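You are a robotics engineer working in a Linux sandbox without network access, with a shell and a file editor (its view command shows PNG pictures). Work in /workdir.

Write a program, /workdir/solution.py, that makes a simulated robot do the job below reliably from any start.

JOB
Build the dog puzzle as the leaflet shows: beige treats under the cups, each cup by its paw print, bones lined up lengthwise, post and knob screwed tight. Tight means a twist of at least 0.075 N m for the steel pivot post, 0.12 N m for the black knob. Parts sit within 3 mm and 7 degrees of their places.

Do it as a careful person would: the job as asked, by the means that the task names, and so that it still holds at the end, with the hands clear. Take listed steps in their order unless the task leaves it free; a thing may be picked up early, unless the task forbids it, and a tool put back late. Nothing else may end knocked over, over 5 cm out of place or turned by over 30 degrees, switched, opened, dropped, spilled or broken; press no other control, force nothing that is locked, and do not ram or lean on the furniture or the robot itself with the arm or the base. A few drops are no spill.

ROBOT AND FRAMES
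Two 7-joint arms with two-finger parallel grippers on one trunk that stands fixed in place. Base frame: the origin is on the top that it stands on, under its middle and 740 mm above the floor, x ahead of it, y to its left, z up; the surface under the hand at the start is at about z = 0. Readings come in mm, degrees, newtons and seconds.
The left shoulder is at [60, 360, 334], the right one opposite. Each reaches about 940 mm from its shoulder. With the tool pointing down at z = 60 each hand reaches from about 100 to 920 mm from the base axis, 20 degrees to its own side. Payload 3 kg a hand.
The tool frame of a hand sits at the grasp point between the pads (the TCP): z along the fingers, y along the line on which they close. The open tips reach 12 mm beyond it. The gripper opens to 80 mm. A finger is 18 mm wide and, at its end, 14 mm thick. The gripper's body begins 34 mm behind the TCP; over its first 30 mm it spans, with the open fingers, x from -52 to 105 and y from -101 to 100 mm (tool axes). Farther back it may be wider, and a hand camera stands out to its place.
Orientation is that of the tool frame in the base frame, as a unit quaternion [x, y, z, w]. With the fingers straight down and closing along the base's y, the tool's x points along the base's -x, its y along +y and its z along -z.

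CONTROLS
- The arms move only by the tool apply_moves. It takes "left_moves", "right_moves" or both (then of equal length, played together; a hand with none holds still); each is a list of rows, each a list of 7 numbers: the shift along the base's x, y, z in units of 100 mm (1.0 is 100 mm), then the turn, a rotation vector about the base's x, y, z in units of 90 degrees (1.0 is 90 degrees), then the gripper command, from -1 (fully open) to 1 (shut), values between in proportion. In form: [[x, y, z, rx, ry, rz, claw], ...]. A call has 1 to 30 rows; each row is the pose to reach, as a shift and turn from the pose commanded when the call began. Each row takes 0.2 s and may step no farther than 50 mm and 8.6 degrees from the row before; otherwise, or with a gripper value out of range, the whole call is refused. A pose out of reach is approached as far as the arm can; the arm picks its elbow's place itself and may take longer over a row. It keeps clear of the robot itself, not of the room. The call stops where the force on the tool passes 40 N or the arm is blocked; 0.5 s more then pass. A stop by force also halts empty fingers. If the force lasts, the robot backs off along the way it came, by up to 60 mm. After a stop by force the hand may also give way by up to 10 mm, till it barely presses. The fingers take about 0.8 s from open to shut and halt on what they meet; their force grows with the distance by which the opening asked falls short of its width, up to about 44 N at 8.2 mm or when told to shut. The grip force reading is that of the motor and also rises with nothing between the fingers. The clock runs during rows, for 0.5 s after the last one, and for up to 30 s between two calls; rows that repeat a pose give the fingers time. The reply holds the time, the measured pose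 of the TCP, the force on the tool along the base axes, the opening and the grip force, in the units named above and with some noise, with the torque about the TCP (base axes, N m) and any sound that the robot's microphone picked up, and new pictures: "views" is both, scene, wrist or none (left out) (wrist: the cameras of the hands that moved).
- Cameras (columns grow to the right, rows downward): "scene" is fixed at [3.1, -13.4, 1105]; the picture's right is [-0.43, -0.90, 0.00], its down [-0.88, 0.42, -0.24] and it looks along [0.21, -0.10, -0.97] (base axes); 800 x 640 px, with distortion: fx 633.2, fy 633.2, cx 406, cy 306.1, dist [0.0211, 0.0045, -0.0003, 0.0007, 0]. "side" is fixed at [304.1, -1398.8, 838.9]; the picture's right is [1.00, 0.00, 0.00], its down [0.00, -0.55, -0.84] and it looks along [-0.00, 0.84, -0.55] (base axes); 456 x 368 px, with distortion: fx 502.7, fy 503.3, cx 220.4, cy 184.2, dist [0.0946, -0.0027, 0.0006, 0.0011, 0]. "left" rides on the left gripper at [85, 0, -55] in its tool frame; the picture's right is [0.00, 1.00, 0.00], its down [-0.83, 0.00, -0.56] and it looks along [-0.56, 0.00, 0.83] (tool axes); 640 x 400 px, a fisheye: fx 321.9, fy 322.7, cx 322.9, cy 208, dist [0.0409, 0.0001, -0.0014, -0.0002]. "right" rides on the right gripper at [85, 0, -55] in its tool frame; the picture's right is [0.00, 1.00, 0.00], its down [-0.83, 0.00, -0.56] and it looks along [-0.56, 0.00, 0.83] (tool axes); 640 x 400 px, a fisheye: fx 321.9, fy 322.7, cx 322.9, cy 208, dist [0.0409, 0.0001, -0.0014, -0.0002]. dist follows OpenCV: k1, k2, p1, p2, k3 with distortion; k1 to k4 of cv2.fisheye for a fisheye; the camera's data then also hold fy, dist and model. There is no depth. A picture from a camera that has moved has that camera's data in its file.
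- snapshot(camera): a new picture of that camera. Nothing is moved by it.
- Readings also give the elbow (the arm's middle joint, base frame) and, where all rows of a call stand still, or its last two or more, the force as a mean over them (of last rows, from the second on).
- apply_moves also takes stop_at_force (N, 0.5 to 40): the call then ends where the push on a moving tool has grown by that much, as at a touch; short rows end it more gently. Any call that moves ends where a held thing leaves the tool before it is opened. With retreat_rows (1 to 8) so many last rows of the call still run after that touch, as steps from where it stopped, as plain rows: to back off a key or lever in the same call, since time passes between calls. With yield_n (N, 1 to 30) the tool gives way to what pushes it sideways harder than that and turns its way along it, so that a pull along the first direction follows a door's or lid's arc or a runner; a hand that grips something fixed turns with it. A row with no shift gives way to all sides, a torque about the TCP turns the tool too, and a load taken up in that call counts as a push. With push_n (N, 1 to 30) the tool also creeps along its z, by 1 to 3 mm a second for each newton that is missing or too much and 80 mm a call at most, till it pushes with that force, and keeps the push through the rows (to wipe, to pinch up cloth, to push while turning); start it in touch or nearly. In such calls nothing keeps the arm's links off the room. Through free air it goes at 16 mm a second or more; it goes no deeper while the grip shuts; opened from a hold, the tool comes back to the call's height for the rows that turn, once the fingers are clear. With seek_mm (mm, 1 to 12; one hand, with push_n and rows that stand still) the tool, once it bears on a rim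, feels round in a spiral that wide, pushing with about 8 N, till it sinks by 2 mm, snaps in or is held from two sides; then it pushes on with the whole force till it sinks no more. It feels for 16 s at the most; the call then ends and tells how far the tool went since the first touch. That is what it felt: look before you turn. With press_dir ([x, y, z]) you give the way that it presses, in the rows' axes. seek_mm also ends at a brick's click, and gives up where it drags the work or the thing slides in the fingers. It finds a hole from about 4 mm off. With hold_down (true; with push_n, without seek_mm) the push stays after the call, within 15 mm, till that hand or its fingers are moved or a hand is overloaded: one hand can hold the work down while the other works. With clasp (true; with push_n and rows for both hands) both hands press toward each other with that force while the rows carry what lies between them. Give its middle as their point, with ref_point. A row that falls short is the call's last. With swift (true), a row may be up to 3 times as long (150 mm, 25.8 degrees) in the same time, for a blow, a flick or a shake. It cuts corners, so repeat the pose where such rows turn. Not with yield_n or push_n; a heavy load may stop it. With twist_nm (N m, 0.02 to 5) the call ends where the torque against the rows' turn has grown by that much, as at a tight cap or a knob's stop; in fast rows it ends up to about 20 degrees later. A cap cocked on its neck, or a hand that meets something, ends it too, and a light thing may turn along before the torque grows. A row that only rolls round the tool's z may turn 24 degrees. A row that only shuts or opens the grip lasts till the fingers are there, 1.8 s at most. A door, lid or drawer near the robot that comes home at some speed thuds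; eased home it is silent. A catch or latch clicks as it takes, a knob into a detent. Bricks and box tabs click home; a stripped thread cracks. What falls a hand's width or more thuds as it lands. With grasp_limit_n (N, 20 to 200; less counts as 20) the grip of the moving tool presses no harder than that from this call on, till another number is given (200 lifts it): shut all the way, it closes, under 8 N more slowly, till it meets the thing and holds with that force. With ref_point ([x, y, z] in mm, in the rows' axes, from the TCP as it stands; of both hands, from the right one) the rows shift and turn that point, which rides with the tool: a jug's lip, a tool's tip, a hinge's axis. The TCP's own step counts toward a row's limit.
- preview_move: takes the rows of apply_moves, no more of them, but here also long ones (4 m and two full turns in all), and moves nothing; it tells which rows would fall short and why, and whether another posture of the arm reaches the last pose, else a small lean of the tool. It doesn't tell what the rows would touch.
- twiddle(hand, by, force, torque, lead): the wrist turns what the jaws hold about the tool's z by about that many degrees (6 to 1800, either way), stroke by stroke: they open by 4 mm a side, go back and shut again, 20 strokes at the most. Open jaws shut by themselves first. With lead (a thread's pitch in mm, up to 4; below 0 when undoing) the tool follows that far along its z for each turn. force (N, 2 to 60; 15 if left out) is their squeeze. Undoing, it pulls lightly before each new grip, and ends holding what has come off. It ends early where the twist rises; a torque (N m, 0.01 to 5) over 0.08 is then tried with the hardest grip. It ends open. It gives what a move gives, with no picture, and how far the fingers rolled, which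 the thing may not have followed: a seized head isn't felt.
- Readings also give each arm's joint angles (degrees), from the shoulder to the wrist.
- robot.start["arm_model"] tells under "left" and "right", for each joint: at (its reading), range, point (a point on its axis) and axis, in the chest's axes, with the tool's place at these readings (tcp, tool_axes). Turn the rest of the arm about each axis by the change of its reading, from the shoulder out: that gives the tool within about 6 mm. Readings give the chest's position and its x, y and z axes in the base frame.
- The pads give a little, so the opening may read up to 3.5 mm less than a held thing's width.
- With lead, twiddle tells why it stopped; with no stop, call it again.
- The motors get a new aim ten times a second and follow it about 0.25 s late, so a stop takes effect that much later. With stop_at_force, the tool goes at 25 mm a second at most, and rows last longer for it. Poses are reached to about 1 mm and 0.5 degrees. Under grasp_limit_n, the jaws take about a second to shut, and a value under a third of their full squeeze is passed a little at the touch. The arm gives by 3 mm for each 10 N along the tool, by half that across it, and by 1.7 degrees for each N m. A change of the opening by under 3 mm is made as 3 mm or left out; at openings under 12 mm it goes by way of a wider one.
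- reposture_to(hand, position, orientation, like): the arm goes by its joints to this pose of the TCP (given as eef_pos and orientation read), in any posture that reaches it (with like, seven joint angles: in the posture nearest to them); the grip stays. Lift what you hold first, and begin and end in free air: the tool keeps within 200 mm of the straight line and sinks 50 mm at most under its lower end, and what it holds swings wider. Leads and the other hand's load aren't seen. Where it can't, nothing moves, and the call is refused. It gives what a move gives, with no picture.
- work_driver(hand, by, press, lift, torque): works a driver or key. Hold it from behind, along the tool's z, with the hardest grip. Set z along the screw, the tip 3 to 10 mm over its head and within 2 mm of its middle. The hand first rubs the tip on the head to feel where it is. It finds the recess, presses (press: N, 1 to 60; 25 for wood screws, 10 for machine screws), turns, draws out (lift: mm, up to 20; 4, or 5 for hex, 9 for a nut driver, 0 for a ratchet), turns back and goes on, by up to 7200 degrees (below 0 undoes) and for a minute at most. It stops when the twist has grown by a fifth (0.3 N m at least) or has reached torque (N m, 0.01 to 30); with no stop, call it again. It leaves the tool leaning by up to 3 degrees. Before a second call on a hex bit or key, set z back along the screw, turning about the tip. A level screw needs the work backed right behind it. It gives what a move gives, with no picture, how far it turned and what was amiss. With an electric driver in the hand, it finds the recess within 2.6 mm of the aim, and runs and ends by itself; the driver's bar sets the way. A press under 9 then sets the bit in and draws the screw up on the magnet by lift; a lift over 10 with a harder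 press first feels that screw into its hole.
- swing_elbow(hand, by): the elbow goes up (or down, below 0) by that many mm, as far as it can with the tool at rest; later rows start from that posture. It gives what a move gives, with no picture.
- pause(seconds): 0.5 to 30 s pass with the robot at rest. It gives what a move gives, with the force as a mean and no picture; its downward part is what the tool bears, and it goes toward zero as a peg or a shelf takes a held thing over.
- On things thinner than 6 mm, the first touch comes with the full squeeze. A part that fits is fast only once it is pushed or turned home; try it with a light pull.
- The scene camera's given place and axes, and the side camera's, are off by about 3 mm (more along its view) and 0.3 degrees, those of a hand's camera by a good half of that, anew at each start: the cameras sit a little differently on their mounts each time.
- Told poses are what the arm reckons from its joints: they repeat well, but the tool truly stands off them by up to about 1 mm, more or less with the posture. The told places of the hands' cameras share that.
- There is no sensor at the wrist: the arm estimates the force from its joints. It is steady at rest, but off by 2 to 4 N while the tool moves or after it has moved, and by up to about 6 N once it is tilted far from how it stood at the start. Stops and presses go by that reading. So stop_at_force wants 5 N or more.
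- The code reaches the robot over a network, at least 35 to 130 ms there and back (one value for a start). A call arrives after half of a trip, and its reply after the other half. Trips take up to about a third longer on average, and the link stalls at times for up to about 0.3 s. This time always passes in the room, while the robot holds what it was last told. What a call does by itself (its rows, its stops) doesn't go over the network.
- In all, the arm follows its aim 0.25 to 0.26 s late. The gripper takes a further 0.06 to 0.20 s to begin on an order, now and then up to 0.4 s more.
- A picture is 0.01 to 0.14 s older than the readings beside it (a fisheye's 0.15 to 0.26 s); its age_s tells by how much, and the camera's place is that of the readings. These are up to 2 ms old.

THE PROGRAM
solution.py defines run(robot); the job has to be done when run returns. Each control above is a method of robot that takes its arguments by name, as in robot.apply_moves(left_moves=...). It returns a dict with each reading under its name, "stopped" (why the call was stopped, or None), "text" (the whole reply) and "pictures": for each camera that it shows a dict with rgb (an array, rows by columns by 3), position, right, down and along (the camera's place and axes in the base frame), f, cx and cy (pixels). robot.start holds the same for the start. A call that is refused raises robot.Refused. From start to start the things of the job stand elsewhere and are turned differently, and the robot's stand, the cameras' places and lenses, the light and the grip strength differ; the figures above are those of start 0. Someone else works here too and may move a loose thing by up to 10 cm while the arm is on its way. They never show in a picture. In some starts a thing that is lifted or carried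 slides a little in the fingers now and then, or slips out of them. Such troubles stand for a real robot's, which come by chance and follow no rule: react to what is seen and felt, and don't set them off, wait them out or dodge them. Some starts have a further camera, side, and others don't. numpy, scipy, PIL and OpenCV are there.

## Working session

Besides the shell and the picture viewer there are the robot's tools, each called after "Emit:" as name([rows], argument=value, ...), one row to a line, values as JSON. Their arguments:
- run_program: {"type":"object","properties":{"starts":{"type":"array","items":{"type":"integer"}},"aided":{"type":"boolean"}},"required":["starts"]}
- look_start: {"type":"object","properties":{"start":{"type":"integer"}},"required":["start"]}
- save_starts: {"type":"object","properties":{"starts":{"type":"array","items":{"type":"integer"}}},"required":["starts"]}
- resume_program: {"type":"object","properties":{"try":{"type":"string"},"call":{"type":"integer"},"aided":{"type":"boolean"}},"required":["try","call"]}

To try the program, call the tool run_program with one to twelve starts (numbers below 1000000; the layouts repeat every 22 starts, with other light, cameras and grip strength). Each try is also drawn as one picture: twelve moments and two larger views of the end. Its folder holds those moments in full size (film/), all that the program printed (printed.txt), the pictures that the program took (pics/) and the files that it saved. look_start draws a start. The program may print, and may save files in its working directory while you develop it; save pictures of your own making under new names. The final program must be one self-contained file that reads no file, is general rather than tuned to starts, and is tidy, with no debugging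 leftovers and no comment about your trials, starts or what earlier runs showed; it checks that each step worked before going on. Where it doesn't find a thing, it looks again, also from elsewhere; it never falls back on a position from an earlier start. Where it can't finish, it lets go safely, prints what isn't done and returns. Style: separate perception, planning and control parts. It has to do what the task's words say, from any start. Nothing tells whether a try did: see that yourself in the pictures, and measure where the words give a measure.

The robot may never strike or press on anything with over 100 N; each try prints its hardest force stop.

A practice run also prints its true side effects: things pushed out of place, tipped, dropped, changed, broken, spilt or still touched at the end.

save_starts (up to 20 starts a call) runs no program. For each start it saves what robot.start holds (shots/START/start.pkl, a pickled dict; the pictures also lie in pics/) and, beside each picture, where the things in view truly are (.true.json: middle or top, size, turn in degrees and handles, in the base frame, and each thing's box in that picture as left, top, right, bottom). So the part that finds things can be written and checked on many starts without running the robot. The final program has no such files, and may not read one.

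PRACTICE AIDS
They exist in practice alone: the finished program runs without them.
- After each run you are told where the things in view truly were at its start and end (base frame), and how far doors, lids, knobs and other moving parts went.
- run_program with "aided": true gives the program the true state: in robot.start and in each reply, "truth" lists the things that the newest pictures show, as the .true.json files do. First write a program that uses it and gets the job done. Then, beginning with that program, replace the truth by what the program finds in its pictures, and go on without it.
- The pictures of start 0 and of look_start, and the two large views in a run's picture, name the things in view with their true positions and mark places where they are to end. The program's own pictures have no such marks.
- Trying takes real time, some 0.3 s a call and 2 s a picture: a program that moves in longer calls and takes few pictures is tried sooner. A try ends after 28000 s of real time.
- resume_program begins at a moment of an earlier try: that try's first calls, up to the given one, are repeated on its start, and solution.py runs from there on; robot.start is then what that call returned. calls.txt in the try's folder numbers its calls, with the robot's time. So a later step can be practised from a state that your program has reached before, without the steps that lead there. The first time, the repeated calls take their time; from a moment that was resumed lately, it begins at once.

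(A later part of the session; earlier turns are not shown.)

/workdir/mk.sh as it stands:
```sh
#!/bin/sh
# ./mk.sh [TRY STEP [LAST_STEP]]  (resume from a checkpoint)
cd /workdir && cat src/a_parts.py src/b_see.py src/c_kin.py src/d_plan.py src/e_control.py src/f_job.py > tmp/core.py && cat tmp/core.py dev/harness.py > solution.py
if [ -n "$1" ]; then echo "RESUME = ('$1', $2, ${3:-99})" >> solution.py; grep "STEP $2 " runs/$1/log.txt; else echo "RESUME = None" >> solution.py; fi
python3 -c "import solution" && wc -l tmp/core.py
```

```bash
cd /workdir && N=14 python3 dev/sum.py 045 | cut -c1-220; cat dev/acc.py | head -60; ls runs/045_start264
```

```text
== 045_start183
 9 spacer   |#176 t402 lower True 36.73 [0.4 -0.0 36.7] [-0.9 1.7 0.0]
 9 spacer   |#177 t406    stopped: stopped in row 3 (left hand): it sank and bears again, or is held from two sides; the commanded pose is now 
 9 spacer   |#177 t406 seek [-0.1 1.0 -1.2]
 10 orange b|#181 t411 plan orange bone [179.3 -473.4 0.0] right 23.69 -18.84 (p=-31, o=57.0, s=0.0, k=0.0, tip=0.0) [-36.0 -6.2 3.2 168.1 -9.1
 15 brown tr|#289 t612 steer [23.4 49.7 -0.4 28.3 -0.3 -78.1 -52.1] [-7.5 0.1 6.8 -0.0 -4.7 0.1 3.4]
 15 brown tr|#291 t619 steered [-9.2 0.2 8.5 0.1 -6.1 -0.2 4.5]
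== 045_start187
 5 blue cup |#116 t231 lower True 5.34 [-0.1 0.3 5.3] [0.4 0.7 -1.1]
 5 blue cup |#117 t249 seek [-6.4 -1.9 -0.5]
 6 yellow cu|#133 t278 held [0.4 0.5 -4.8] [-0.1 -0.5 -0.0] 0.78 0.83 20.80
 8 post     |#170 t429 twiddle True 387.00 [296.4, -207.1, 103.0]
 9 spacer   |#188 t459 lower True 36.78 [-0.2 -0.2 36.8] [1.9 -0.4 2.2]
 9 spacer   |#189 t465    stopped: stopped in row 3 (left hand): it sank and bears again, or is held from two sides; the commanded pose is now 
 9 spacer   |#189 t465 seek [-0.7 0.7 -5.5]
 10 orange b|#193 t470 plan orange bone [190.4 -471.3 0.0] right 147.55 -169.24 (p=16, o=0.0, s=0.0, k=-22, tip=0.0) [-63.5 13.0 46.4 161.4 143
 11 brown tr|#243 t570 held [-0.3 -0.1 -3.2] [0.0 -0.4 0.0] 0.85 0.74 22.60
== 045_start214
 1 beige tre|#39 t102 seen [172.1 52.9 0.0] 0.37 0.56 False
 2 beige tre|#64 t147 base board [2.6 -0.7 -0.3] -0.27 0.97 0.93
 10 orange b|#185 t430 plan orange bone [123.1 -499.4 0.0] right 25.11 -117.86 (p=-45, o=57.0, s=0.0, k=0.0, tip=0.0) [-90.0 -0.9 -2.9 165.4 20
 17 collar  |#336 t707 held [-1.0 -0.3 -0.0] [0.0 5.9 -0.0] 0.81 0.69 22.40
 17 collar  |#339 t712 lower True 16.31 [0.1 0.1 16.3] [-3.9 -1.8 1.5]
 17 collar  |#340 t715    stopped: stopped in row 3 (left hand): it sank and bears again, or is held from two sides; the commanded pose is now 
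 17 collar  |#340 t715 seek [-0.4 0.3 1.5]
== 045_start264
 7 green cup|#136 t269 bottom [637.6 49.5 0.1] 0.05 0.97 [0.1 0.1 45.1]
 7 green cup|#136 t269 PRINT the green cup isn't between the fingers
 10 orange b|#193 t433 plan orange bone [112.2 -527.9 0.0] right 20.80 -99.82 (p=-38, o=57.0, s=0.0, k=0.0, tip=0.0) [-83.3 -0.2 -1.8 161.7 10.
 18 knob    |#377 t943 twiddle True 710.00 [318.2, -224.1, 132.2]
== 045_start265
 0 beige tre|#31 t79 base board [-2.5 -0.0 0.3] -0.17 0.95 0.74
 8 post     |#170 t400 twiddle True 312.00 [278.1, -218.4, 103.5]
 10 orange b|#190 t433 plan orange bone [154.6 -521.2 0.0] right 39.78 -147.55 (p=-52, o=57.0, s=0.0, k=0.0, tip=0.0) [-99.3 0.5 -3.4 167.7 39.
 13 teal bon|#274 t593 lower True 42.11 [-0.0 -0.7 42.1] [0.0 1.7 -3.8]
 13 teal bon|#275 t602    stopped: stopped in row 3 (right hand): it sank and bears again, or is held from two sides; the commanded pose is now
 13 teal bon|#275 t602 seek [-1.6 0.1 -8.4]
== 045_start268
 2 beige tre|#55 t125 plan beige treat [149.1 476.8 0.0] left 43.86 60.00 (p=-45, o=0.0, s=0.0, k=0.0, tip=0.0) [-54.9 -4.4 -0.9 170.4 3.4 58.9
 2 beige tre|#60 t140 plan red cup [318.2 570.2 0.0] left 17.97 -105.00 (p=36, o=0, s=0.0, k=0.0, tip=0.0) [-45.6 5.5 -1.2 146.4 18.5 62.0 -165
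 2 beige tre|#70 t178 rake [147.8 476.0 0.0] 0.64 [186.2 475.7 75.6] [174.0 512.3 55.6] 20.00
 2 beige tre|#75 t183 TILTED red hiding cup [175.0 474.0 49.0] 20 -107.00
 2 beige tre|#76 t185 TILTED red hiding cup [176.0 474.0 38.0] 20 -107.00
 2 beige tre|#77 t188 TILTED red hiding cup [168.0 517.0 34.0] 21 -106.00
 2 beige tre|#95 t224 held [-0.1 -0.1 2.8] [0.0 -0.1 -0.0] 0.68 0.74 22.40
 3 beige tre|#101 t233 plan yellow cup [423.8 358.8 0.0] right 11.03 120.00 (p=30, o=0, s=0.0, k=0.0, tip=0.0) [60.2 55.9 -1.4 67.8 38.1 47.1 -
 3 beige tre|#113 t259 rake [187.8 377.3 0.0] 0.71 [200.4 378.7 73.0] [254.9 378.0 51.5] 0.00
 12 brown tr|#290 t658 steer [2.9 -30.1 -2.1 25.5 9.2 51.9 161.8] [20.7 3.2 -27.6 -0.3 14.9 1.3 -9.1]
 12 brown tr|#292 t659 steer [3.4 -24.6 -3.0 22.8 9.7 49.0 161.8] [19.6 2.8 -26.1 -0.3 14.0 1.1 -8.6]
 15 brown tr|#346 t756 held [-0.6 0.1 -2.3] [-0.0 -0.5 -0.0] 0.76 0.86 22.30
 15 brown tr|#346 t756 base teal bone [-0.0 -0.3 -0.1] -0.05 0.68 0.63
== 045_start273
 3 beige tre|#71 t152 plan yellow cup [463.7 346.4 0.0] right 11.74 60.00 (p=36, o=0, s=0.0, k=0.0, tip=0.0) [59.9 51.8 0.2 85.6 -1.6 6.6 1.6] 
 3 beige tre|#83 t185 rake [163.6 387.7 0.0] 0.55 [193.5 363.7 75.5] [206.7 399.0 55.5] 20.00
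 3 beige tre|#88 t189 TILTED yellow hiding cup [185.0 369.0 48.0] 20 -126.00
 3 beige tre|#89 t190 TILTED yellow hiding cup [184.0 369.0 38.0] 20 -126.00
 3 beige tre|#90 t194 TILTED yellow hiding cup [204.0 406.0 33.0] 21 -126.00
 10 orange b|#226 t522 seen [122.6 -105.7 0.0] 0.80 5.23 False
 12 brown tr|#265 t592 steer [10.3 -29.8 -21.5 23.6 39.7 43.8 120.9] [-6.2 0.3 8.3 -0.1 -4.5 0.4 2.7]
 12 brown tr|#267 t598 steered [-6.4 0.7 8.6 -0.7 -4.7 1.0 2.6]
 12 brown tr|#269 t600 held [-1.0 0.1 2.7] [-0.0 -0.7 0.0] 0.70 0.70 22.50
 12 brown tr|#275 t609 rest brown treat [-2.1 -0.6 1.0] 0.00 0.41 1.00
== 045_start276
 0 beige tre|#23 t67    pv: right hand would fall short: row 1 (row 1: the arm would meet the robot's body; short by 22.0 mm and 0.0 degrees; n
 3 beige tre|#76 t170 plan yellow cup [470.5 278.3 0.0] right 12.29 105.00 (p=30, o=0, s=0.0, k=0.0, tip=0.0) [57.1 45.1 -2.6 87.7 45.1 35.2 -8
 3 beige tre|#78 t182 seen [470.6 283.4 0.0] 0.77 5.11 False
 3 beige tre|#86 t193 rake [175.2 327.5 0.0] 0.71 [187.0 324.9 72.8] [192.1 267.3 51.3] 0.00
 3 beige tre|#93 t208 SLIP reposture_to right [470.4 282.5 122.4] from [192.3 267.4 126.9] w 0.00
 3 beige tre|#93 t208 PRINT the right arm was stopped: stopped (right hand): the held thing left the tool; the commanded pose is now the measur
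 9 spacer   |#208 t497 lower True 35.94 [0.1 0.4 35.9] [0.1 0.7 1.1]
 9 spacer   |#209 t502    stopped: stopped in row 3 (right hand): it sank and bears again, or is held from two sides; the commanded pose is now
 9 spacer   |#209 t502 seek [-0.0 -0.3 -1.3]
 10 orange b|#223 t525    stopped: stopped in row 1 (left hand): the held thing left the tool; the commanded pose is now the measured one
 10 orange b|#223 t525 SLIP apply_moves left [158.3 -69.8 55.3] from [158.3 -70.0 49.7] w 0.00
 10 orange b|#223 t525 PRINT the part slipped out of the fingers
"""True offsets of fitted parts at the end of aided tries."""
import sys,glob; sys.path.insert(0,'dev')
from replay import *
for R in sys.argv[1:]:
  for d in sorted(glob.glob(f'/workdir/runs/{R}*')):
    if not os.path.exists(d+'/rec.pkl'): continue
    rec=pickle.load(open(d+'/rec.pkl','rb')); last={}
    fr=[r['truth'] for _,_,r in rec if isinstance(r,dict) and r.get('truth')]
    if not fr: continue
    out={}
    for tr in fr:
        g=lambda n:[t for t in tr if n in t['name']]
        P=lambda t:upright(t['centre'],t['yaw'])
        for t in tr:
            c=np.array(t['centre']); n=t['name']
            if c[2]<18 or not g('board'): continue
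            B=P(g('board')[0]); l=carry(inverse(B),c)[:2]
            if 'beige' in n and c[2]<35 or 'cup' in n and 40<c[2]<60:
                k=length(WELLS-l).argmin()
                if length(WELLS[k]-l)<12: out[n[:3] if 'beige' in n else 'cup',k]=(length(WELLS[k]-l),c[2],t.get('tilt',0))
            elif 'brown' in n and 50<c[2]<85:
                bn='orange' if c[2]<67 else 'teal'
                if g(bn) and length(carry(inverse(B),g(bn)[0]['centre'])[:2])<8:
                    l2=carry(inverse(P(g(bn)[0])),c)[:2]; k=length(POCKETS-l2).argmin()
                    if length(POCKETS[k]-l2)<10: out['bro',bn[0]+str(int(l[0]>0))]=(length(POCKETS[k]-l2),c[2],t.get('tilt',0))
            elif 'bone' in n and length(l)<8 and c[2]<100: out['bon',n[0]]=(length(l),c[2],wrapped(t['yaw']-yaw_of(B),180))
    print(os.path.basename(d),' | '.join(k0+' '+' '.join(f'{v[0]:.1f}'+(f'/{v[2]:.0f}' if abs(v[2])>1.5 else '') for k,v in sorted(out.items(),key=str) if k[0]==k0) for k0 in('bei','cup','bro','bon')))
calls.txt
check.pkl
film
film.png
log.txt
pics
printed.txt
rec.pkl
solution.py
```

View /workdir/runs/045_start264/film.png

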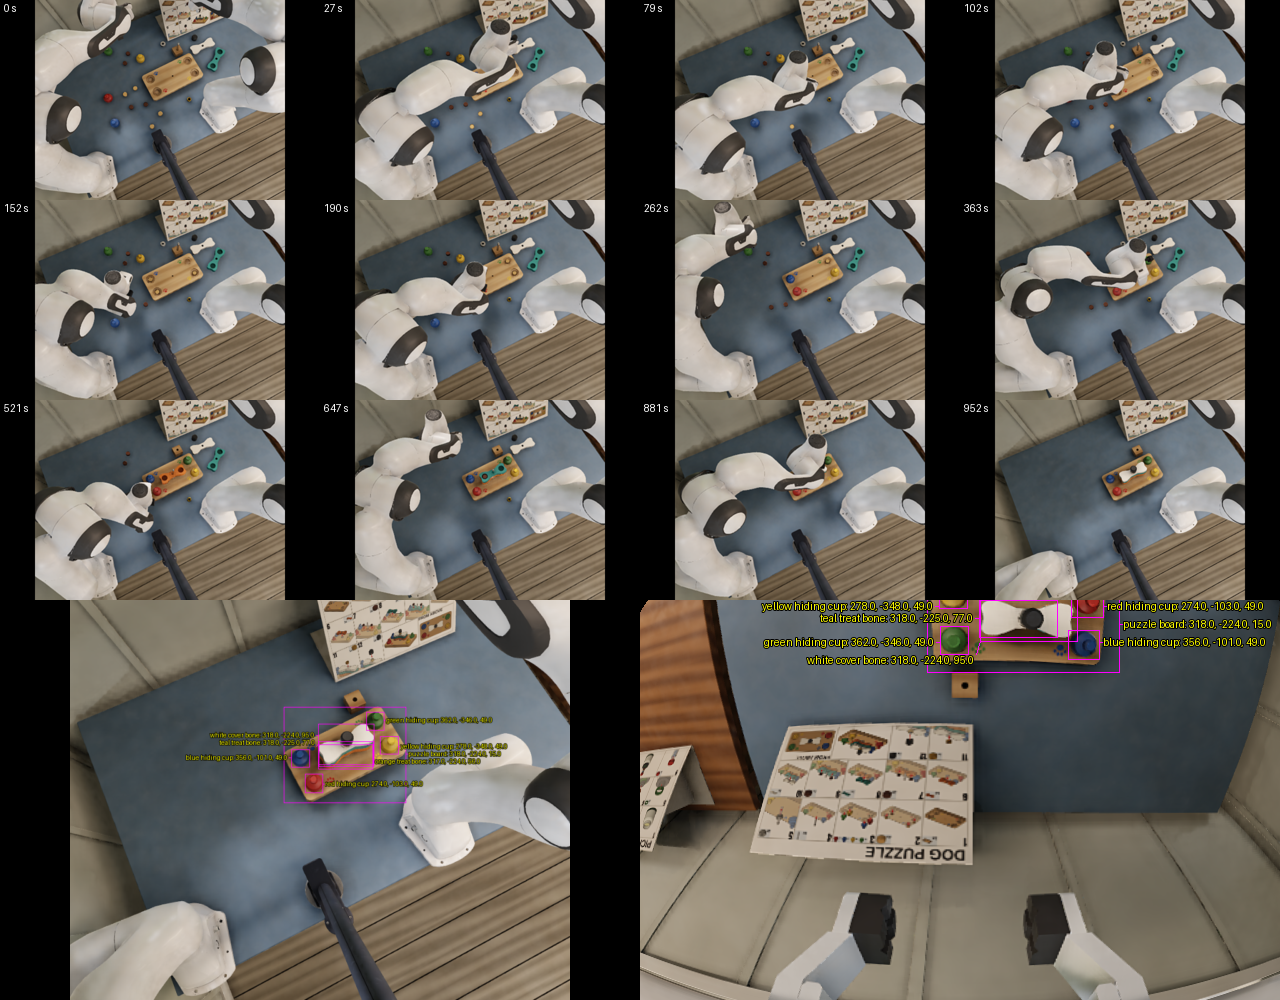

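```bash
cd /workdir && python3 dev/acc.py 045 && cp -r src tmp/src_v10 && ./mk.sh
```

```text
045_start183 bei 1.8 1.8 0.3 0.4 | cup 1.2 0.8 0.3 0.6 | bro 0.7 0.4 0.4 1.8 | bon 0.0 1.0 1.0
045_start187 bei 0.0 1.0 0.0 0.0 | cup 1.0 1.0 0.0 0.0 | bro 0.0 0.0 1.0 1.0 | bon 0.0 0.0 1.0
045_start214 bei 1.2 0.6 0.4 1.1 | cup 1.2 0.6 0.9 1.1 | bro 0.8 2.0 2.5 1.2 | bon 1.0 0.0 0.0
045_start264 bei 2.0 1.1 0.9 1.2 | cup 0.3 1.9 1.3 0.8 | bro 0.8 2.0 0.1 0.9 | bon 1.0 1.0 0.0
045_start265 bei 1.2 1.0 1.2 0.8 | cup 1.2 1.8 1.2 0.8 | bro 1.0 0.6 0.4 0.4 | bon 0.0 0.0 0.0
045_start268 bei 0.3 0.3 1.1 0.3 | cup 0.7 0.8 1.1 1.3 | bro 0.1 1.0 0.9 0.1 | bon 1.0 1.0 0.0
045_start273 bei 1.1 0.7 2.0 1.2 | cup 0.5 0.3 1.0 0.5 | bro 0.7 0.4 0.7 0.7 | bon 0.0 1.0 1.0
045_start276 bei 1.0 1.0 1.0 0.0 | cup 1.0 0.0 1.4 1.0 | bro 0.9 0.1 1.0 0.0 | bon 0.0 1.0 1.0
2113 tmp/core.py
```

Emit:
run_program(starts=[310,311,313,314,316,318,321,322,323,325,326,327], aided=true)

```text
start 310: the program ran to its end; ended at 939 s after 366 calls; force stops 0; side effects: none; picture: runs/046_start310/film.png
truly, at the start (base frame, mm): puzzle board middle [279.0, -247.0, 15.0], turned 91.0 degrees; beige dog treat middle [111.0, -55.0, 8.0], turned -96.0 degrees; red hiding cup middle [360.0, 124.0, 26.0], turned -100.0 degrees; beige dog treat middle [244.0, 24.0, 8.0], turned -138.0 degrees; blue hiding cup middle [168.0, 211.0, 26.0], turned -144.0 degrees; beige dog treat middle [362.0, -37.0, 8.0], turned 51.0 degrees; yellow hiding cup middle [435.0, -133.0, 26.0], turned -155.0 degrees; beige dog treat middle [240.0, 87.0, 8.0], turned 164.0 degrees; green hiding cup middle [510.0, 154.0, 26.0], turned -95.0 degrees; orange treat bone middle [193.0, -550.0, 11.0],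 turned 144.0 degrees; brown dog treat middle [472.0, -49.0, 8.0], turned -97.0 degrees; brown dog treat middle [389.0, 56.0, 8.0], turned 118.0 degrees; teal treat bone middle [341.0, -534.0, 11.0], turned 91.0 degrees; brown dog treat middle [414.0, -24.0, 8.0], turned 94.0 degrees; brown dog treat middle [563.0, -15.0, 8.0], turned 42.0 degrees; white cover bone middle [429.0, -485.0, 8.0], turned -91.0 degrees
truly, at the end (base frame, mm): puzzle board middle [280.0, -247.0, 15.0], turned 91.0 degrees; red hiding cup middle [322.0, -369.0, 49.0], turned -40.0 degrees; beige dog treat middle [321.0, -125.0, 22.0], turned -107.0 degrees; blue hiding cup middle [239.0, -370.0, 49.0], turned -38.0 degrees; beige dog treat middle [323.0, -370.0, 22.0], turned 111.0 degrees; yellow hiding cup middle [320.0, -125.0, 49.0], turned -170.0 degrees; beige dog treat middle [237.0, -125.0, 22.0], turned 120.0 degrees; green hiding cup middle [236.0, -125.0, 49.0], turned -110.0 degrees; orange treat bone middle [280.0, -247.0, 56.0], turned -90.0 degrees; brown dog treat middle [280.0, -195.0, 56.0], turned -164.0 degrees; brown dog treat middle [281.0, -298.0, 78.0], turned 134.0 degrees; teal treat bone middle [280.0, -247.0, 77.0], turned -90.0 degrees; brown dog treat middle [281.0, -297.0, 57.0], turned 109.0 degrees; brown dog treat middle [280.0, -196.0, 77.0], turned 43.0 degrees; white cover bone middle [280.0, -247.0, 95.0], turned 91.0 degrees; grey spacer middle [280.0, -247.0, 38.0], turned -39.0 degrees
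the part slipped out of the fingers

start 311: the program ran to its end; ended at 891 s after 357 calls; force stops 0; side effects: none; picture: runs/046_start311/film.png
truly, at the start (base frame, mm): puzzle board middle [300.0, -184.0, 15.0], turned -86.0 degrees; beige dog treat middle [152.0, -88.0, 8.0], turned -67.0 degrees; red hiding cup middle [340.0, 177.0, 26.0], turned -107.0 degrees; beige dog treat middle [244.0, 110.0, 8.0], turned -151.0 degrees; blue hiding cup middle [152.0, 61.0, 26.0], turned 170.0 degrees; beige dog treat middle [247.0, 17.0, 8.0], turned -94.0 degrees; yellow hiding cup middle [497.0, -90.0, 26.0], turned -1.0 degrees; beige dog treat middle [402.0, 63.0, 8.0], turned -94.0 degrees; green hiding cup middle [374.0, 283.0, 26.0], turned 7.0 degrees; orange treat bone middle [217.0, -517.0, 11.0], turned 116.0 degrees; brown dog treat middle [426.0, 18.0, 8.0], turned -92.0 degrees; brown dog treat middle [454.0, 93.0, 8.0], turned 54.0 degrees; teal treat bone middle [337.0, -463.0, 11.0], turned -100.0 degrees; brown dog treat middle [594.0, -65.0, 8.0], turned 139.0 degrees; brown dog treat middle [554.0, 4.0, 8.0], turned -53.0 degrees; white cover bone middle [432.0, -505.0, 8.0], turned -87.0 degrees
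truly, at the end (base frame, mm): puzzle board middle [300.0, -185.0, 15.0], turned -86.0 degrees; red hiding cup middle [249.0, -66.0, 49.0], turned -177.0 degrees; beige dog treat middle [351.0, -303.0, 22.0], turned -101.0 degrees; blue hiding cup middle [333.0, -60.0, 49.0], turned 114.0 degrees; beige dog treat middle [249.0, -66.0, 22.0], turned -90.0 degrees; yellow hiding cup middle [267.0, -310.0, 49.0], turned -42.0 degrees; beige dog treat middle [333.0, -60.0, 22.0], turned -105.0 degrees; green hiding cup middle [351.0, -304.0, 49.0], turned 41.0 degrees; orange treat bone middle [301.0, -185.0, 56.0], turned -86.0 degrees; brown dog treat middle [298.0, -134.0, 57.0], turned -149.0 degrees; brown dog treat middle [298.0, -134.0, 78.0], turned -1.0 degrees; teal treat bone middle [301.0, -185.0, 77.0], turned 94.0 degrees; brown dog treat middle [305.0, -235.0, 56.0], turned -173.0 degrees; brown dog treat middle [304.0, -235.0, 77.0], turned -65.0 degrees; white cover bone middle [301.0, -185.0, 95.0], turned 94.0 degrees; grey spacer middle [300.0, -185.0, 38.0], turned -96.0 degrees

start 313: the program ran to its end; ended at 888 s after 363 calls; force stops 0; side effects: none; picture: runs/046_start313/film.png
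truly, at the start (base frame, mm): puzzle board middle [260.0, -185.0, 15.0], turned -84.0 degrees; beige dog treat middle [117.0, -33.0, 8.0], turned -7.0 degrees; red hiding cup middle [320.0, 203.0, 26.0], turned -80.0 degrees; beige dog treat middle [256.0, 107.0, 8.0], turned -122.0 degrees; blue hiding cup middle [124.0, 177.0, 26.0], turned -170.0 degrees; beige dog treat middle [247.0, 36.0, 8.0], turned -60.0 degrees; yellow hiding cup middle [436.0, -138.0, 26.0], turned 71.0 degrees; beige dog treat middle [320.0, 67.0, 8.0], turned -111.0 degrees; green hiding cup middle [478.0, 161.0, 26.0], turned -162.0 degrees; orange treat bone middle [207.0, -457.0, 11.0], turned -39.0 degrees; brown dog treat middle [355.0, 15.0, 8.0], turned -90.0 degrees; brown dog treat middle [310.0, 122.0, 8.0], turned -110.0 degrees; teal treat bone middle [334.0, -447.0, 11.0], turned -95.0 degrees; brown dog treat middle [527.0, -35.0, 8.0], turned 14.0 degrees; brown dog treat middle [481.0, 68.0, 8.0], turned -64.0 degrees; white cover bone middle [405.0, -633.0, 8.0], turned -33.0 degrees
truly, at the end (base frame, mm): puzzle board middle [260.0, -185.0, 15.0], turned -84.0 degrees; beige dog treat middle [205.0, -69.0, 22.0], turned 16.0 degrees; red hiding cup middle [205.0, -69.0, 49.0], turned -89.0 degrees; beige dog treat middle [316.0, -301.0, 22.0], turned -86.0 degrees; blue hiding cup middle [289.0, -59.0, 49.0], turned -149.0 degrees; beige dog treat middle [287.0, -60.0, 22.0], turned -68.0 degrees; yellow hiding cup middle [232.0, -311.0, 49.0], turned 3.0 degrees; beige dog treat middle [233.0, -311.0, 22.0], turned 164.0 degrees; green hiding cup middle [316.0, -302.0, 49.0], turned -156.0 degrees; orange treat bone middle [260.0, -185.0, 56.0], turned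 96.0 degrees; brown dog treat middle [255.0, -135.0, 56.0], turned -143.0 degrees; brown dog treat middle [254.0, -134.0, 77.0], turned -164.0 degrees; teal treat bone middle [260.0, -185.0, 77.0], turned 96.0 degrees; brown dog treat middle [267.0, -235.0, 57.0], turned 66.0 degrees; brown dog treat middle [266.0, -235.0, 78.0], turned -133.0 degrees; white cover bone middle [261.0, -186.0, 95.0], turned 96.0 degrees

start 314: the program ran to its end; ended at 957 s after 386 calls; force stops 0; side effects: none; picture: runs/046_start314/film.png
truly, at the start (base frame, mm): puzzle board middle [285.0, -228.0, 15.0], turned -80.0 degrees; beige dog treat middle [180.0, 17.0, 8.0], turned -89.0 degrees; red hiding cup middle [328.0, 164.0, 26.0], turned -161.0 degrees; beige dog treat middle [372.0, -23.0, 8.0], turned 85.0 degrees; blue hiding cup middle [184.0, 182.0, 26.0], turned -113.0 degrees; beige dog treat middle [383.0, 45.0, 8.0], turned -89.0 degrees; yellow hiding cup middle [441.0, -250.0, 26.0], turned -15.0 degrees; beige dog treat middle [256.0, 15.0, 8.0], turned -114.0 degrees; green hiding cup middle [413.0, 233.0, 26.0], turned 114.0 degrees; orange treat bone middle [111.0, -509.0, 11.0], turned -126.0 degrees; brown dog treat middle [436.0, -24.0, 8.0], turned -36.0 degrees; brown dog treat middle [342.0, 100.0, 8.0], turned -99.0 degrees; teal treat bone middle [286.0, -523.0, 11.0], turned -99.0 degrees; brown dog treat middle [487.0, -176.0, 8.0], turned 107.0 degrees; brown dog treat middle [477.0, 27.0, 8.0], turned 28.0 degrees; white cover bone middle [452.0, -482.0, 8.0], turned 24.0 degrees
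truly, at the end (base frame, mm): puzzle board middle [284.0, -228.0, 15.0], turned -80.0 degrees; red hiding cup middle [222.0, -114.0, 49.0], turned 179.0 degrees; beige dog treat middle [305.0, -100.0, 22.0], turned 80.0 degrees; blue hiding cup middle [305.0, -100.0, 49.0], turned -103.0 degrees; beige dog treat middle [346.0, -341.0, 22.0], turned -172.0 degrees; yellow hiding cup middle [263.0, -355.0, 49.0], turned -50.0 degrees; beige dog treat middle [223.0, -114.0, 22.0], turned -118.0 degrees; green hiding cup middle [347.0, -341.0, 49.0], turned 4.0 degrees; orange treat bone middle [285.0, -228.0, 56.0], turned 100.0 degrees; brown dog treat middle [294.0, -276.0, 56.0], turned 35.0 degrees; brown dog treat middle [276.0, -177.0, 78.0], turned -149.0 degrees; teal treat bone middle [284.0, -227.0, 77.0], turned 100.0 degrees; brown dog treat middle [275.0, -178.0, 57.0], turned 57.0 degrees; brown dog treat middle [293.0, -276.0, 77.0], turned -29.0 degrees; white cover bone middle [285.0, -227.0, 95.0], turned 100.0 degrees; grey spacer middle [284.0, -228.0, 38.0], turned -97.0 degrees
the teal bone isn't between the fingers
the right arm was stopped: stopped (right hand): the held thing left the tool; the commanded pose is now the measured one

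start 316: the program ran to its end; ended at 874 s after 354 calls; force stops 0; side effects: none; picture: runs/046_start316/film.png
truly, at the start (base frame, mm): puzzle board middle [261.0, -222.0, 15.0], turned -87.0 degrees; beige dog treat middle [155.0, -20.0, 8.0], turned -15.0 degrees; red hiding cup middle [296.0, 145.0, 26.0], turned -104.0 degrees; beige dog treat middle [69.0, 73.0, 8.0], turned 148.0 degrees; blue hiding cup middle [81.0, 172.0, 26.0], turned -95.0 degrees; beige dog treat middle [283.0, 5.0, 8.0], turned 163.0 degrees; yellow hiding cup middle [427.0, -130.0, 26.0], turned 96.0 degrees; beige dog treat middle [322.0, 75.0, 8.0], turned -73.0 degrees; green hiding cup middle [603.0, 137.0, 26.0], turned -62.0 degrees; orange treat bone middle [191.0, -523.0, 11.0], turned -68.0 degrees; brown dog treat middle [338.0, 13.0, 8.0], turned -105.0 degrees; brown dog treat middle [361.0, 169.0, 8.0], turned 0.0 degrees; teal treat bone middle [315.0, -519.0, 11.0], turned -101.0 degrees; brown dog treat middle [584.0, -35.0, 8.0], turned 115.0 degrees; brown dog treat middle [458.0, 82.0, 8.0], turned -113.0 degrees; white cover bone middle [473.0, -504.0, 8.0], turned -67.0 degrees
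truly, at the end (base frame, mm): puzzle board middle [260.0, -220.0, 15.0], turned -87.0 degrees; beige dog treat middle [211.0, -101.0, 22.0], turned -26.0 degrees; red hiding cup middle [211.0, -100.0, 49.0], turned -56.0 degrees; blue hiding cup middle [296.0, -96.0, 49.0], turned -73.0 degrees; beige dog treat middle [296.0, -96.0, 22.0], turned 153.0 degrees; yellow hiding cup middle [225.0, -345.0, 49.0], turned 40.0 degrees; beige dog treat middle [224.0, -345.0, 22.0], turned -53.0 degrees; green hiding cup middle [309.0, -341.0, 49.0], turned -160.0 degrees; orange treat bone middle [260.0, -220.0, 56.0], turned 93.0 degrees; brown dog treat middle [257.0, -170.0, 57.0], turned -178.0 degrees; brown dog treat middle [261.0, -270.0, 77.0], turned 31.0 degrees; teal treat bone middle [260.0, -220.0, 77.0], turned 93.0 degrees; brown dog treat middle [263.0, -268.0, 56.0], turned 148.0 degrees; brown dog treat middle [257.0, -169.0, 78.0], turned -126.0 degrees; white cover bone middle [260.0, -221.0, 95.0], turned -87.0 degrees; grey spacer middle [260.0, -220.0, 38.0], turned 3.0 degrees
the green cup isn't between the fingers

start 318: the program ran to its end; ended at 853 s after 341 calls; force stops 0; side effects: none; picture: runs/046_start318/film.png
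truly, at the start (base frame, mm): puzzle board middle [305.0, -10.0, 15.0], turned -90.0 degrees; beige dog treat middle [201.0, 206.0, 8.0], turned -42.0 degrees; red hiding cup middle [332.0, 444.0, 26.0], turned -38.0 degrees; beige dog treat middle [215.0, 321.0, 8.0], turned 99.0 degrees; blue hiding cup middle [88.0, 210.0, 26.0], turned 8.0 degrees; beige dog treat middle [325.0, 244.0, 8.0], turned -16.0 degrees; yellow hiding cup middle [588.0, 141.0, 26.0], turned -73.0 degrees; beige dog treat middle [302.0, 360.0, 8.0], turned -121.0 degrees; green hiding cup middle [402.0, 318.0, 26.0], turned -161.0 degrees; orange treat bone middle [192.0, -226.0, 11.0], turned -175.0 degrees; brown dog treat middle [403.0, 208.0, 8.0], turned 80.0 degrees; brown dog treat middle [330.0, 292.0, 8.0], turned 160.0 degrees; teal treat bone middle [281.0, -347.0, 11.0], turned 166.0 degrees; brown dog treat middle [501.0, 189.0, 8.0], turned 121.0 degrees; brown dog treat middle [576.0, 216.0, 8.0], turned 162.0 degrees; white cover bone middle [440.0, -314.0, 8.0], turned -106.0 degrees
truly, at the end (base frame, mm): puzzle board middle [305.0, -11.0, 15.0], turned -90.0 degrees; beige dog treat middle [264.0, -133.0, 22.0], turned -12.0 degrees; red hiding cup middle [264.0, 111.0, 49.0], turned -7.0 degrees; beige dog treat middle [347.0, -133.0, 22.0], turned 84.0 degrees; blue hiding cup middle [348.0, 111.0, 49.0], turned -22.0 degrees; beige dog treat middle [264.0, 112.0, 22.0], turned -16.0 degrees; yellow hiding cup middle [263.0, -132.0, 49.0], turned -74.0 degrees; beige dog treat middle [348.0, 110.0, 22.0], turned -92.0 degrees; green hiding cup middle [347.0, -133.0, 49.0], turned -177.0 degrees; orange treat bone middle [305.0, -11.0, 56.0], turned -90.0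 degrees; brown dog treat middle [306.0, 40.0, 57.0], turned 95.0 degrees; brown dog treat middle [306.0, 40.0, 78.0], turned -169.0 degrees; teal treat bone middle [306.0, -11.0, 77.0], turned 90.0 degrees; brown dog treat middle [306.0, -62.0, 56.0], turned -164.0 degrees; brown dog treat middle [307.0, -61.0, 77.0], turned 147.0 degrees; white cover bone middle [306.0, -11.0, 95.0], turned -90.0 degrees
the part slipped out of the fingers

start 321: the program ran to its end; ended at 876 s after 353 calls; force stops 0; side effects: none; picture: runs/046_start321/film.png
truly, at the start (base frame, mm): puzzle board middle [322.0, -186.0, 15.0], turned -93.0 degrees; beige dog treat middle [141.0, -50.0, 8.0], turned 20.0 degrees; red hiding cup middle [286.0, 228.0, 26.0], turned 21.0 degrees; beige dog treat middle [135.0, 15.0, 8.0], turned 130.0 degrees; blue hiding cup middle [166.0, 183.0, 26.0], turned 71.0 degrees; beige dog treat middle [299.0, 31.0, 8.0], turned -111.0 degrees; yellow hiding cup middle [566.0, -92.0, 26.0], turned 136.0 degrees; beige dog treat middle [228.0, 27.0, 8.0], turned -43.0 degrees; green hiding cup middle [444.0, 173.0, 26.0], turned 94.0 degrees; orange treat bone middle [199.0, -496.0, 11.0], turned -44.0 degrees; brown dog treat middle [402.0, 43.0, 8.0], turned -117.0 degrees; brown dog treat middle [356.0, 117.0, 8.0], turned -29.0 degrees; teal treat bone middle [326.0, -488.0, 11.0], turned -96.0 degrees; brown dog treat middle [564.0, 12.0, 8.0], turned 146.0 degrees; brown dog treat middle [469.0, 86.0, 8.0], turned -1.0 degrees; white cover bone middle [428.0, -506.0, 8.0], turned 101.0 degrees
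truly, at the end (base frame, mm): puzzle board middle [322.0, -187.0, 15.0], turned -93.0 degrees; beige dog treat middle [273.0, -306.0, 22.0], turned 47.0 degrees; red hiding cup middle [288.0, -62.0, 49.0], turned 47.0 degrees; beige dog treat middle [357.0, -311.0, 22.0], turned 111.0 degrees; blue hiding cup middle [372.0, -67.0, 49.0], turned 8.0 degrees; beige dog treat middle [288.0, -62.0, 22.0], turned -113.0 degrees; yellow hiding cup middle [272.0, -306.0, 49.0], turned 133.0 degrees; beige dog treat middle [371.0, -67.0, 22.0], turned -77.0 degrees; green hiding cup middle [357.0, -311.0, 49.0], turned -15.0 degrees; orange treat bone middle [323.0, -187.0, 56.0], turned 87.0 degrees; brown dog treat middle [326.0, -137.0, 56.0], turned -121.0 degrees; brown dog treat middle [327.0, -135.0, 77.0], turned -92.0 degrees; teal treat bone middle [322.0, -187.0, 77.0], turned 87.0 degrees; brown dog treat middle [320.0, -237.0, 57.0], turned 98.0 degrees; brown dog treat middle [320.0, -237.0, 78.0], turned -65.0 degrees; white cover bone middle [323.0, -187.0, 95.0], turned 86.0 degrees

start 322: the program ran to its end; ended at 1146 s after 458 calls; force stops 0; side effects: none; picture: runs/046_start322/film.png
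truly, at the start (base frame, mm): puzzle board middle [321.0, -222.0, 15.0], turned -87.0 degrees; beige dog treat middle [128.0, -30.0, 8.0], turned 141.0 degrees; red hiding cup middle [386.0, 220.0, 26.0], turned 109.0 degrees; beige dog treat middle [201.0, 8.0, 8.0], turned -27.0 degrees; blue hiding cup middle [163.0, 113.0, 26.0], turned 33.0 degrees; beige dog treat middle [169.0, -85.0, 8.0], turned -173.0 degrees; yellow hiding cup middle [498.0, -168.0, 26.0], turned 177.0 degrees; beige dog treat middle [260.0, 4.0, 8.0], turned 14.0 degrees; green hiding cup middle [504.0, 37.0, 26.0], turned 149.0 degrees; orange treat bone middle [151.0, -487.0, 11.0], turned 130.0 degrees; brown dog treat middle [471.0, -101.0, 8.0], turned -86.0 degrees; brown dog treat middle [398.0, 12.0, 8.0], turned 78.0 degrees; teal treat bone middle [298.0, -499.0, 11.0], turned -118.0 degrees; brown dog treat middle [570.0, -153.0, 8.0], turned 37.0 degrees; brown dog treat middle [492.0, 144.0, 8.0], turned -13.0 degrees; white cover bone middle [463.0, -462.0, 8.0], turned -5.0 degrees
truly, at the end (base frame, mm): puzzle board middle [322.0, -223.0, 15.0], turned -87.0 degrees; beige dog treat middle [287.0, -347.0, 22.0], turned 174.0 degrees; red hiding cup middle [273.0, -103.0, 49.0], turned 66.0 degrees; beige dog treat middle [371.0, -343.0, 22.0], turned -114.0 degrees; blue hiding cup middle [356.0, -98.0, 49.0], turned 6.0 degrees; beige dog treat middle [272.0, -103.0, 22.0], turned -148.0 degrees; yellow hiding cup middle [286.0, -347.0, 49.0], turned 150.0 degrees; beige dog treat middle [358.0, -98.0, 22.0], turned 33.0 degrees; green hiding cup middle [370.0, -343.0, 49.0], turned 167.0 degrees; orange treat bone middle [321.0, -223.0, 56.0], turned 93.0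 degrees; brown dog treat middle [319.0, -173.0, 56.0], turned -128.0 degrees; brown dog treat middle [318.0, -173.0, 77.0], turned 51.0 degrees; teal treat bone middle [321.0, -222.0, 77.0], turned 93.0 degrees; brown dog treat middle [325.0, -272.0, 57.0], turned 100.0 degrees; brown dog treat middle [324.0, -273.0, 78.0], turned -56.0 degrees; white cover bone middle [322.0, -222.0, 95.0], turned 93.0 degrees
no white bone is in sight
no white bone is in sight

start 323: the program ran to its end; ended at 853 s after 347 calls; force stops 0; side effects: none; picture: runs/046_start323/film.png
truly, at the start (base frame, mm): puzzle board middle [324.0, -132.0, 15.0], turned -88.0 degrees; beige dog treat middle [215.0, 103.0, 8.0], turned -142.0 degrees; red hiding cup middle [287.0, 329.0, 26.0], turned -4.0 degrees; beige dog treat middle [141.0, 83.0, 8.0], turned 154.0 degrees; blue hiding cup middle [99.0, 170.0, 26.0], turned -82.0 degrees; beige dog treat middle [283.0, 93.0, 8.0], turned -12.0 degrees; yellow hiding cup middle [516.0, 22.0, 26.0], turned 86.0 degrees; beige dog treat middle [201.0, 185.0, 8.0], turned -96.0 degrees; green hiding cup middle [392.0, 311.0, 26.0], turned -26.0 degrees; orange treat bone middle [207.0, -499.0, 11.0], turned -97.0 degrees; brown dog treat middle [458.0, 43.0, 8.0], turned 157.0 degrees; brown dog treat middle [253.0, 213.0, 8.0], turned -84.0 degrees; teal treat bone middle [311.0, -410.0, 11.0], turned -100.0 degrees; brown dog treat middle [435.0, 119.0, 8.0], turned -92.0 degrees; brown dog treat middle [437.0, 166.0, 8.0], turned -123.0 degrees; white cover bone middle [433.0, -399.0, 8.0], turned -80.0 degrees
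truly, at the end (base frame, mm): puzzle board middle [324.0, -130.0, 15.0], turned -88.0 degrees; beige dog treat middle [364.0, -7.0, 22.0], turned 175.0 degrees; red hiding cup middle [279.0, -10.0, 49.0], turned 27.0 degrees; beige dog treat middle [287.0, -253.0, 22.0], turned 112.0 degrees; blue hiding cup middle [363.0, -7.0, 49.0], turned -110.0 degrees; beige dog treat middle [278.0, -10.0, 22.0], turned -25.0 degrees; yellow hiding cup middle [286.0, -252.0, 49.0], turned 88.0 degrees; beige dog treat middle [370.0, -251.0, 22.0], turned -125.0 degrees; green hiding cup middle [370.0, -251.0, 49.0], turned -145.0 degrees; orange treat bone middle [324.0, -130.0, 56.0], turned 92.0 degrees; brown dog treat middle [323.0, -80.0, 56.0], turned 143.0 degrees; brown dog treat middle [325.0, -181.0, 78.0], turned -155.0 degrees; teal treat bone middle [324.0, -130.0, 77.0], turned -88.0 degrees; brown dog treat middle [326.0, -180.0, 57.0], turned -121.0 degrees; brown dog treat middle [322.0, -79.0, 77.0], turned -122.0 degrees; white cover bone middle [324.0, -130.0, 95.0], turned 92.0 degrees

start 325: the program ran to its end; ended at 952 s after 362 calls; force stops 0; side effects: none; picture: runs/046_start325/film.png
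truly, at the start (base frame, mm): puzzle board middle [294.0, -219.0, 15.0], turned -96.0 degrees; beige dog treat middle [135.0, -3.0, 8.0], turned -83.0 degrees; red hiding cup middle [337.0, 265.0, 26.0], turned 0.0 degrees; beige dog treat middle [124.0, 43.0, 8.0], turned -115.0 degrees; blue hiding cup middle [239.0, 144.0, 26.0], turned 99.0 degrees; beige dog treat middle [401.0, 17.0, 8.0], turned -55.0 degrees; yellow hiding cup middle [506.0, -229.0, 26.0], turned -27.0 degrees; beige dog treat middle [349.0, -16.0, 8.0], turned -59.0 degrees; green hiding cup middle [564.0, 131.0, 26.0], turned 156.0 degrees; orange treat bone middle [197.0, -493.0, 11.0], turned -68.0 degrees; brown dog treat middle [228.0, 2.0, 8.0], turned -14.0 degrees; brown dog treat middle [479.0, 46.0, 8.0], turned -179.0 degrees; teal treat bone middle [324.0, -584.0, 11.0], turned 114.0 degrees; brown dog treat middle [632.0, -23.0, 8.0], turned -93.0 degrees; brown dog treat middle [543.0, 47.0, 8.0], turned 106.0 degrees; white cover bone middle [431.0, -511.0, 8.0], turned -95.0 degrees
truly, at the end (base frame, mm): puzzle board middle [287.0, -222.0, 15.0], turned -95.0 degrees; red hiding cup middle [257.0, -97.0, 49.0], turned -80.0 degrees; blue hiding cup middle [341.0, -104.0, 49.0], turned 49.0 degrees; beige dog treat middle [341.0, -106.0, 22.0], turned -76.0 degrees; yellow hiding cup middle [234.0, -340.0, 49.0], turned -77.0 degrees; green hiding cup middle [318.0, -348.0, 49.0], turned 61.0 degrees; orange treat bone middle [287.0, -222.0, 56.0], turned 84.0 degrees; brown dog treat middle [291.0, -171.0, 56.0], turned -50.0 degrees; brown dog treat middle [283.0, -272.0, 57.0], turned -125.0 degrees; teal treat bone middle [286.0, -222.0, 77.0], turned -96.0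 degrees; brown dog treat middle [281.0, -273.0, 78.0], turned -158.0 degrees; brown dog treat middle [292.0, -171.0, 77.0], turned 41.0 degrees; white cover bone middle [287.0, -222.0, 95.0], turned 83.0 degrees; grey spacer middle [287.0, -222.0, 38.0], turned 82.0 degrees; brass collar middle [286.0, -222.0, 110.0], turned 144.0 degrees; steel pivot post middle [287.0, -222.0, 73.0], turned -49.0 degrees

start 326: the program ran to its end; ended at 865 s after 346 calls; force stops 0; side effects: none; picture: runs/046_start326/film.png
truly, at the start (base frame, mm): puzzle board middle [277.0, 81.0, 15.0], turned -78.0 degrees; beige dog treat middle [121.0, 185.0, 8.0], turned 136.0 degrees; red hiding cup middle [379.0, 491.0, 26.0], turned -176.0 degrees; beige dog treat middle [200.0, 409.0, 8.0], turned 171.0 degrees; blue hiding cup middle [252.0, 494.0, 26.0], turned -157.0 degrees; beige dog treat middle [290.0, 333.0, 8.0], turned -123.0 degrees; yellow hiding cup middle [513.0, 252.0, 26.0], turned -83.0 degrees; beige dog treat middle [352.0, 302.0, 8.0], turned -102.0 degrees; green hiding cup middle [547.0, 463.0, 26.0], turned 83.0 degrees; orange treat bone middle [178.0, -170.0, 11.0], turned -25.0 degrees; brown dog treat middle [401.0, 291.0, 8.0], turned 164.0 degrees; brown dog treat middle [242.0, 362.0, 8.0], turned -78.0 degrees; teal treat bone middle [344.0, -198.0, 11.0], turned -87.0 degrees; brown dog treat middle [406.0, 420.0, 8.0], turned -30.0 degrees; brown dog treat middle [311.0, 385.0, 8.0], turned -96.0 degrees; white cover bone middle [424.0, -190.0, 8.0], turned -94.0 degrees
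truly, at the end (base frame, mm): puzzle board middle [277.0, 80.0, 15.0], turned -78.0 degrees; red hiding cup middle [210.0, 191.0, 49.0], turned 166.0 degrees; beige dog treat middle [344.0, -30.0, 22.0], turned -154.0 degrees; blue hiding cup middle [293.0, 208.0, 49.0], turned -176.0 degrees; beige dog treat middle [294.0, 209.0, 22.0], turned -96.0 degrees; yellow hiding cup middle [260.0, -48.0, 49.0], turned -87.0 degrees; beige dog treat middle [211.0, 191.0, 22.0], turned -59.0 degrees; green hiding cup middle [343.0, -31.0, 49.0], turned 80.0 degrees; orange treat bone middle [278.0, 80.0, 56.0], turned -78.0 degrees; brown dog treat middle [267.0, 129.0, 56.0], turned 129.0 degrees; brown dog treat middle [288.0, 30.0, 78.0], turned -94.0 degrees; teal treat bone middle [278.0, 80.0, 77.0], turned -78.0 degrees; brown dog treat middle [267.0, 129.0, 77.0], turned -165.0 degrees; brown dog treat middle [288.0, 31.0, 57.0], turned -7.0 degrees; white cover bone middle [277.0, 80.0, 95.0], turned -78.0 degrees; grey spacer middle [277.0, 81.0, 38.0], turned 91.0 degrees

start 327: the program ran to its end; ended at 973 s after 382 calls; force stops 0; side effects: none; picture: runs/046_start327/film.png
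truly, at the start (base frame, mm): puzzle board middle [286.0, -190.0, 15.0], turned -95.0 degrees; beige dog treat middle [125.0, -104.0, 8.0], turned -68.0 degrees; red hiding cup middle [330.0, 240.0, 26.0], turned 13.0 degrees; beige dog treat middle [198.0, 89.0, 8.0], turned 87.0 degrees; blue hiding cup middle [167.0, 206.0, 26.0], turned -98.0 degrees; beige dog treat middle [266.0, 26.0, 8.0], turned -99.0 degrees; yellow hiding cup middle [490.0, -173.0, 26.0], turned -154.0 degrees; beige dog treat middle [249.0, 141.0, 8.0], turned 169.0 degrees; green hiding cup middle [555.0, 184.0, 26.0], turned 54.0 degrees; orange treat bone middle [200.0, -478.0, 11.0], turned -129.0 degrees; brown dog treat middle [408.0, 37.0, 8.0], turned -98.0 degrees; brown dog treat middle [395.0, 103.0, 8.0], turned -91.0 degrees; teal treat bone middle [309.0, -499.0, 11.0], turned -91.0 degrees; brown dog treat middle [600.0, -122.0, 8.0], turned -147.0 degrees; brown dog treat middle [490.0, 18.0, 8.0], turned 114.0 degrees; white cover bone middle [444.0, -571.0, 8.0], turned 59.0 degrees
truly, at the end (base frame, mm): puzzle board middle [285.0, -189.0, 15.0], turned -94.0 degrees; red hiding cup middle [253.0, -65.0, 49.0], turned 70.0 degrees; beige dog treat middle [336.0, -70.0, 22.0], turned 87.0 degrees; blue hiding cup middle [336.0, -70.0, 49.0], turned -163.0 degrees; beige dog treat middle [252.0, -64.0, 22.0], turned -118.0 degrees; yellow hiding cup middle [234.0, -308.0, 49.0], turned 139.0 degrees; beige dog treat middle [317.0, -314.0, 22.0], turned -104.0 degrees; green hiding cup middle [318.0, -314.0, 49.0], turned -25.0 degrees; orange treat bone middle [284.0, -189.0, 56.0], turned -95.0 degrees; brown dog treat middle [288.0, -139.0, 56.0], turned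 174.0 degrees; brown dog treat middle [290.0, -139.0, 77.0], turned -146.0 degrees; teal treat bone middle [286.0, -188.0, 77.0], turned 85.0 degrees; brown dog treat middle [281.0, -239.0, 78.0], turned 162.0 degrees; brown dog treat middle [280.0, -239.0, 57.0], turned 170.0 degrees; white cover bone middle [285.0, -189.0, 94.0], turned 85.0 degrees; grey spacer middle [285.0, -189.0, 38.0], turned -142.0 degrees
the yellow cup isn't between the fingers
```

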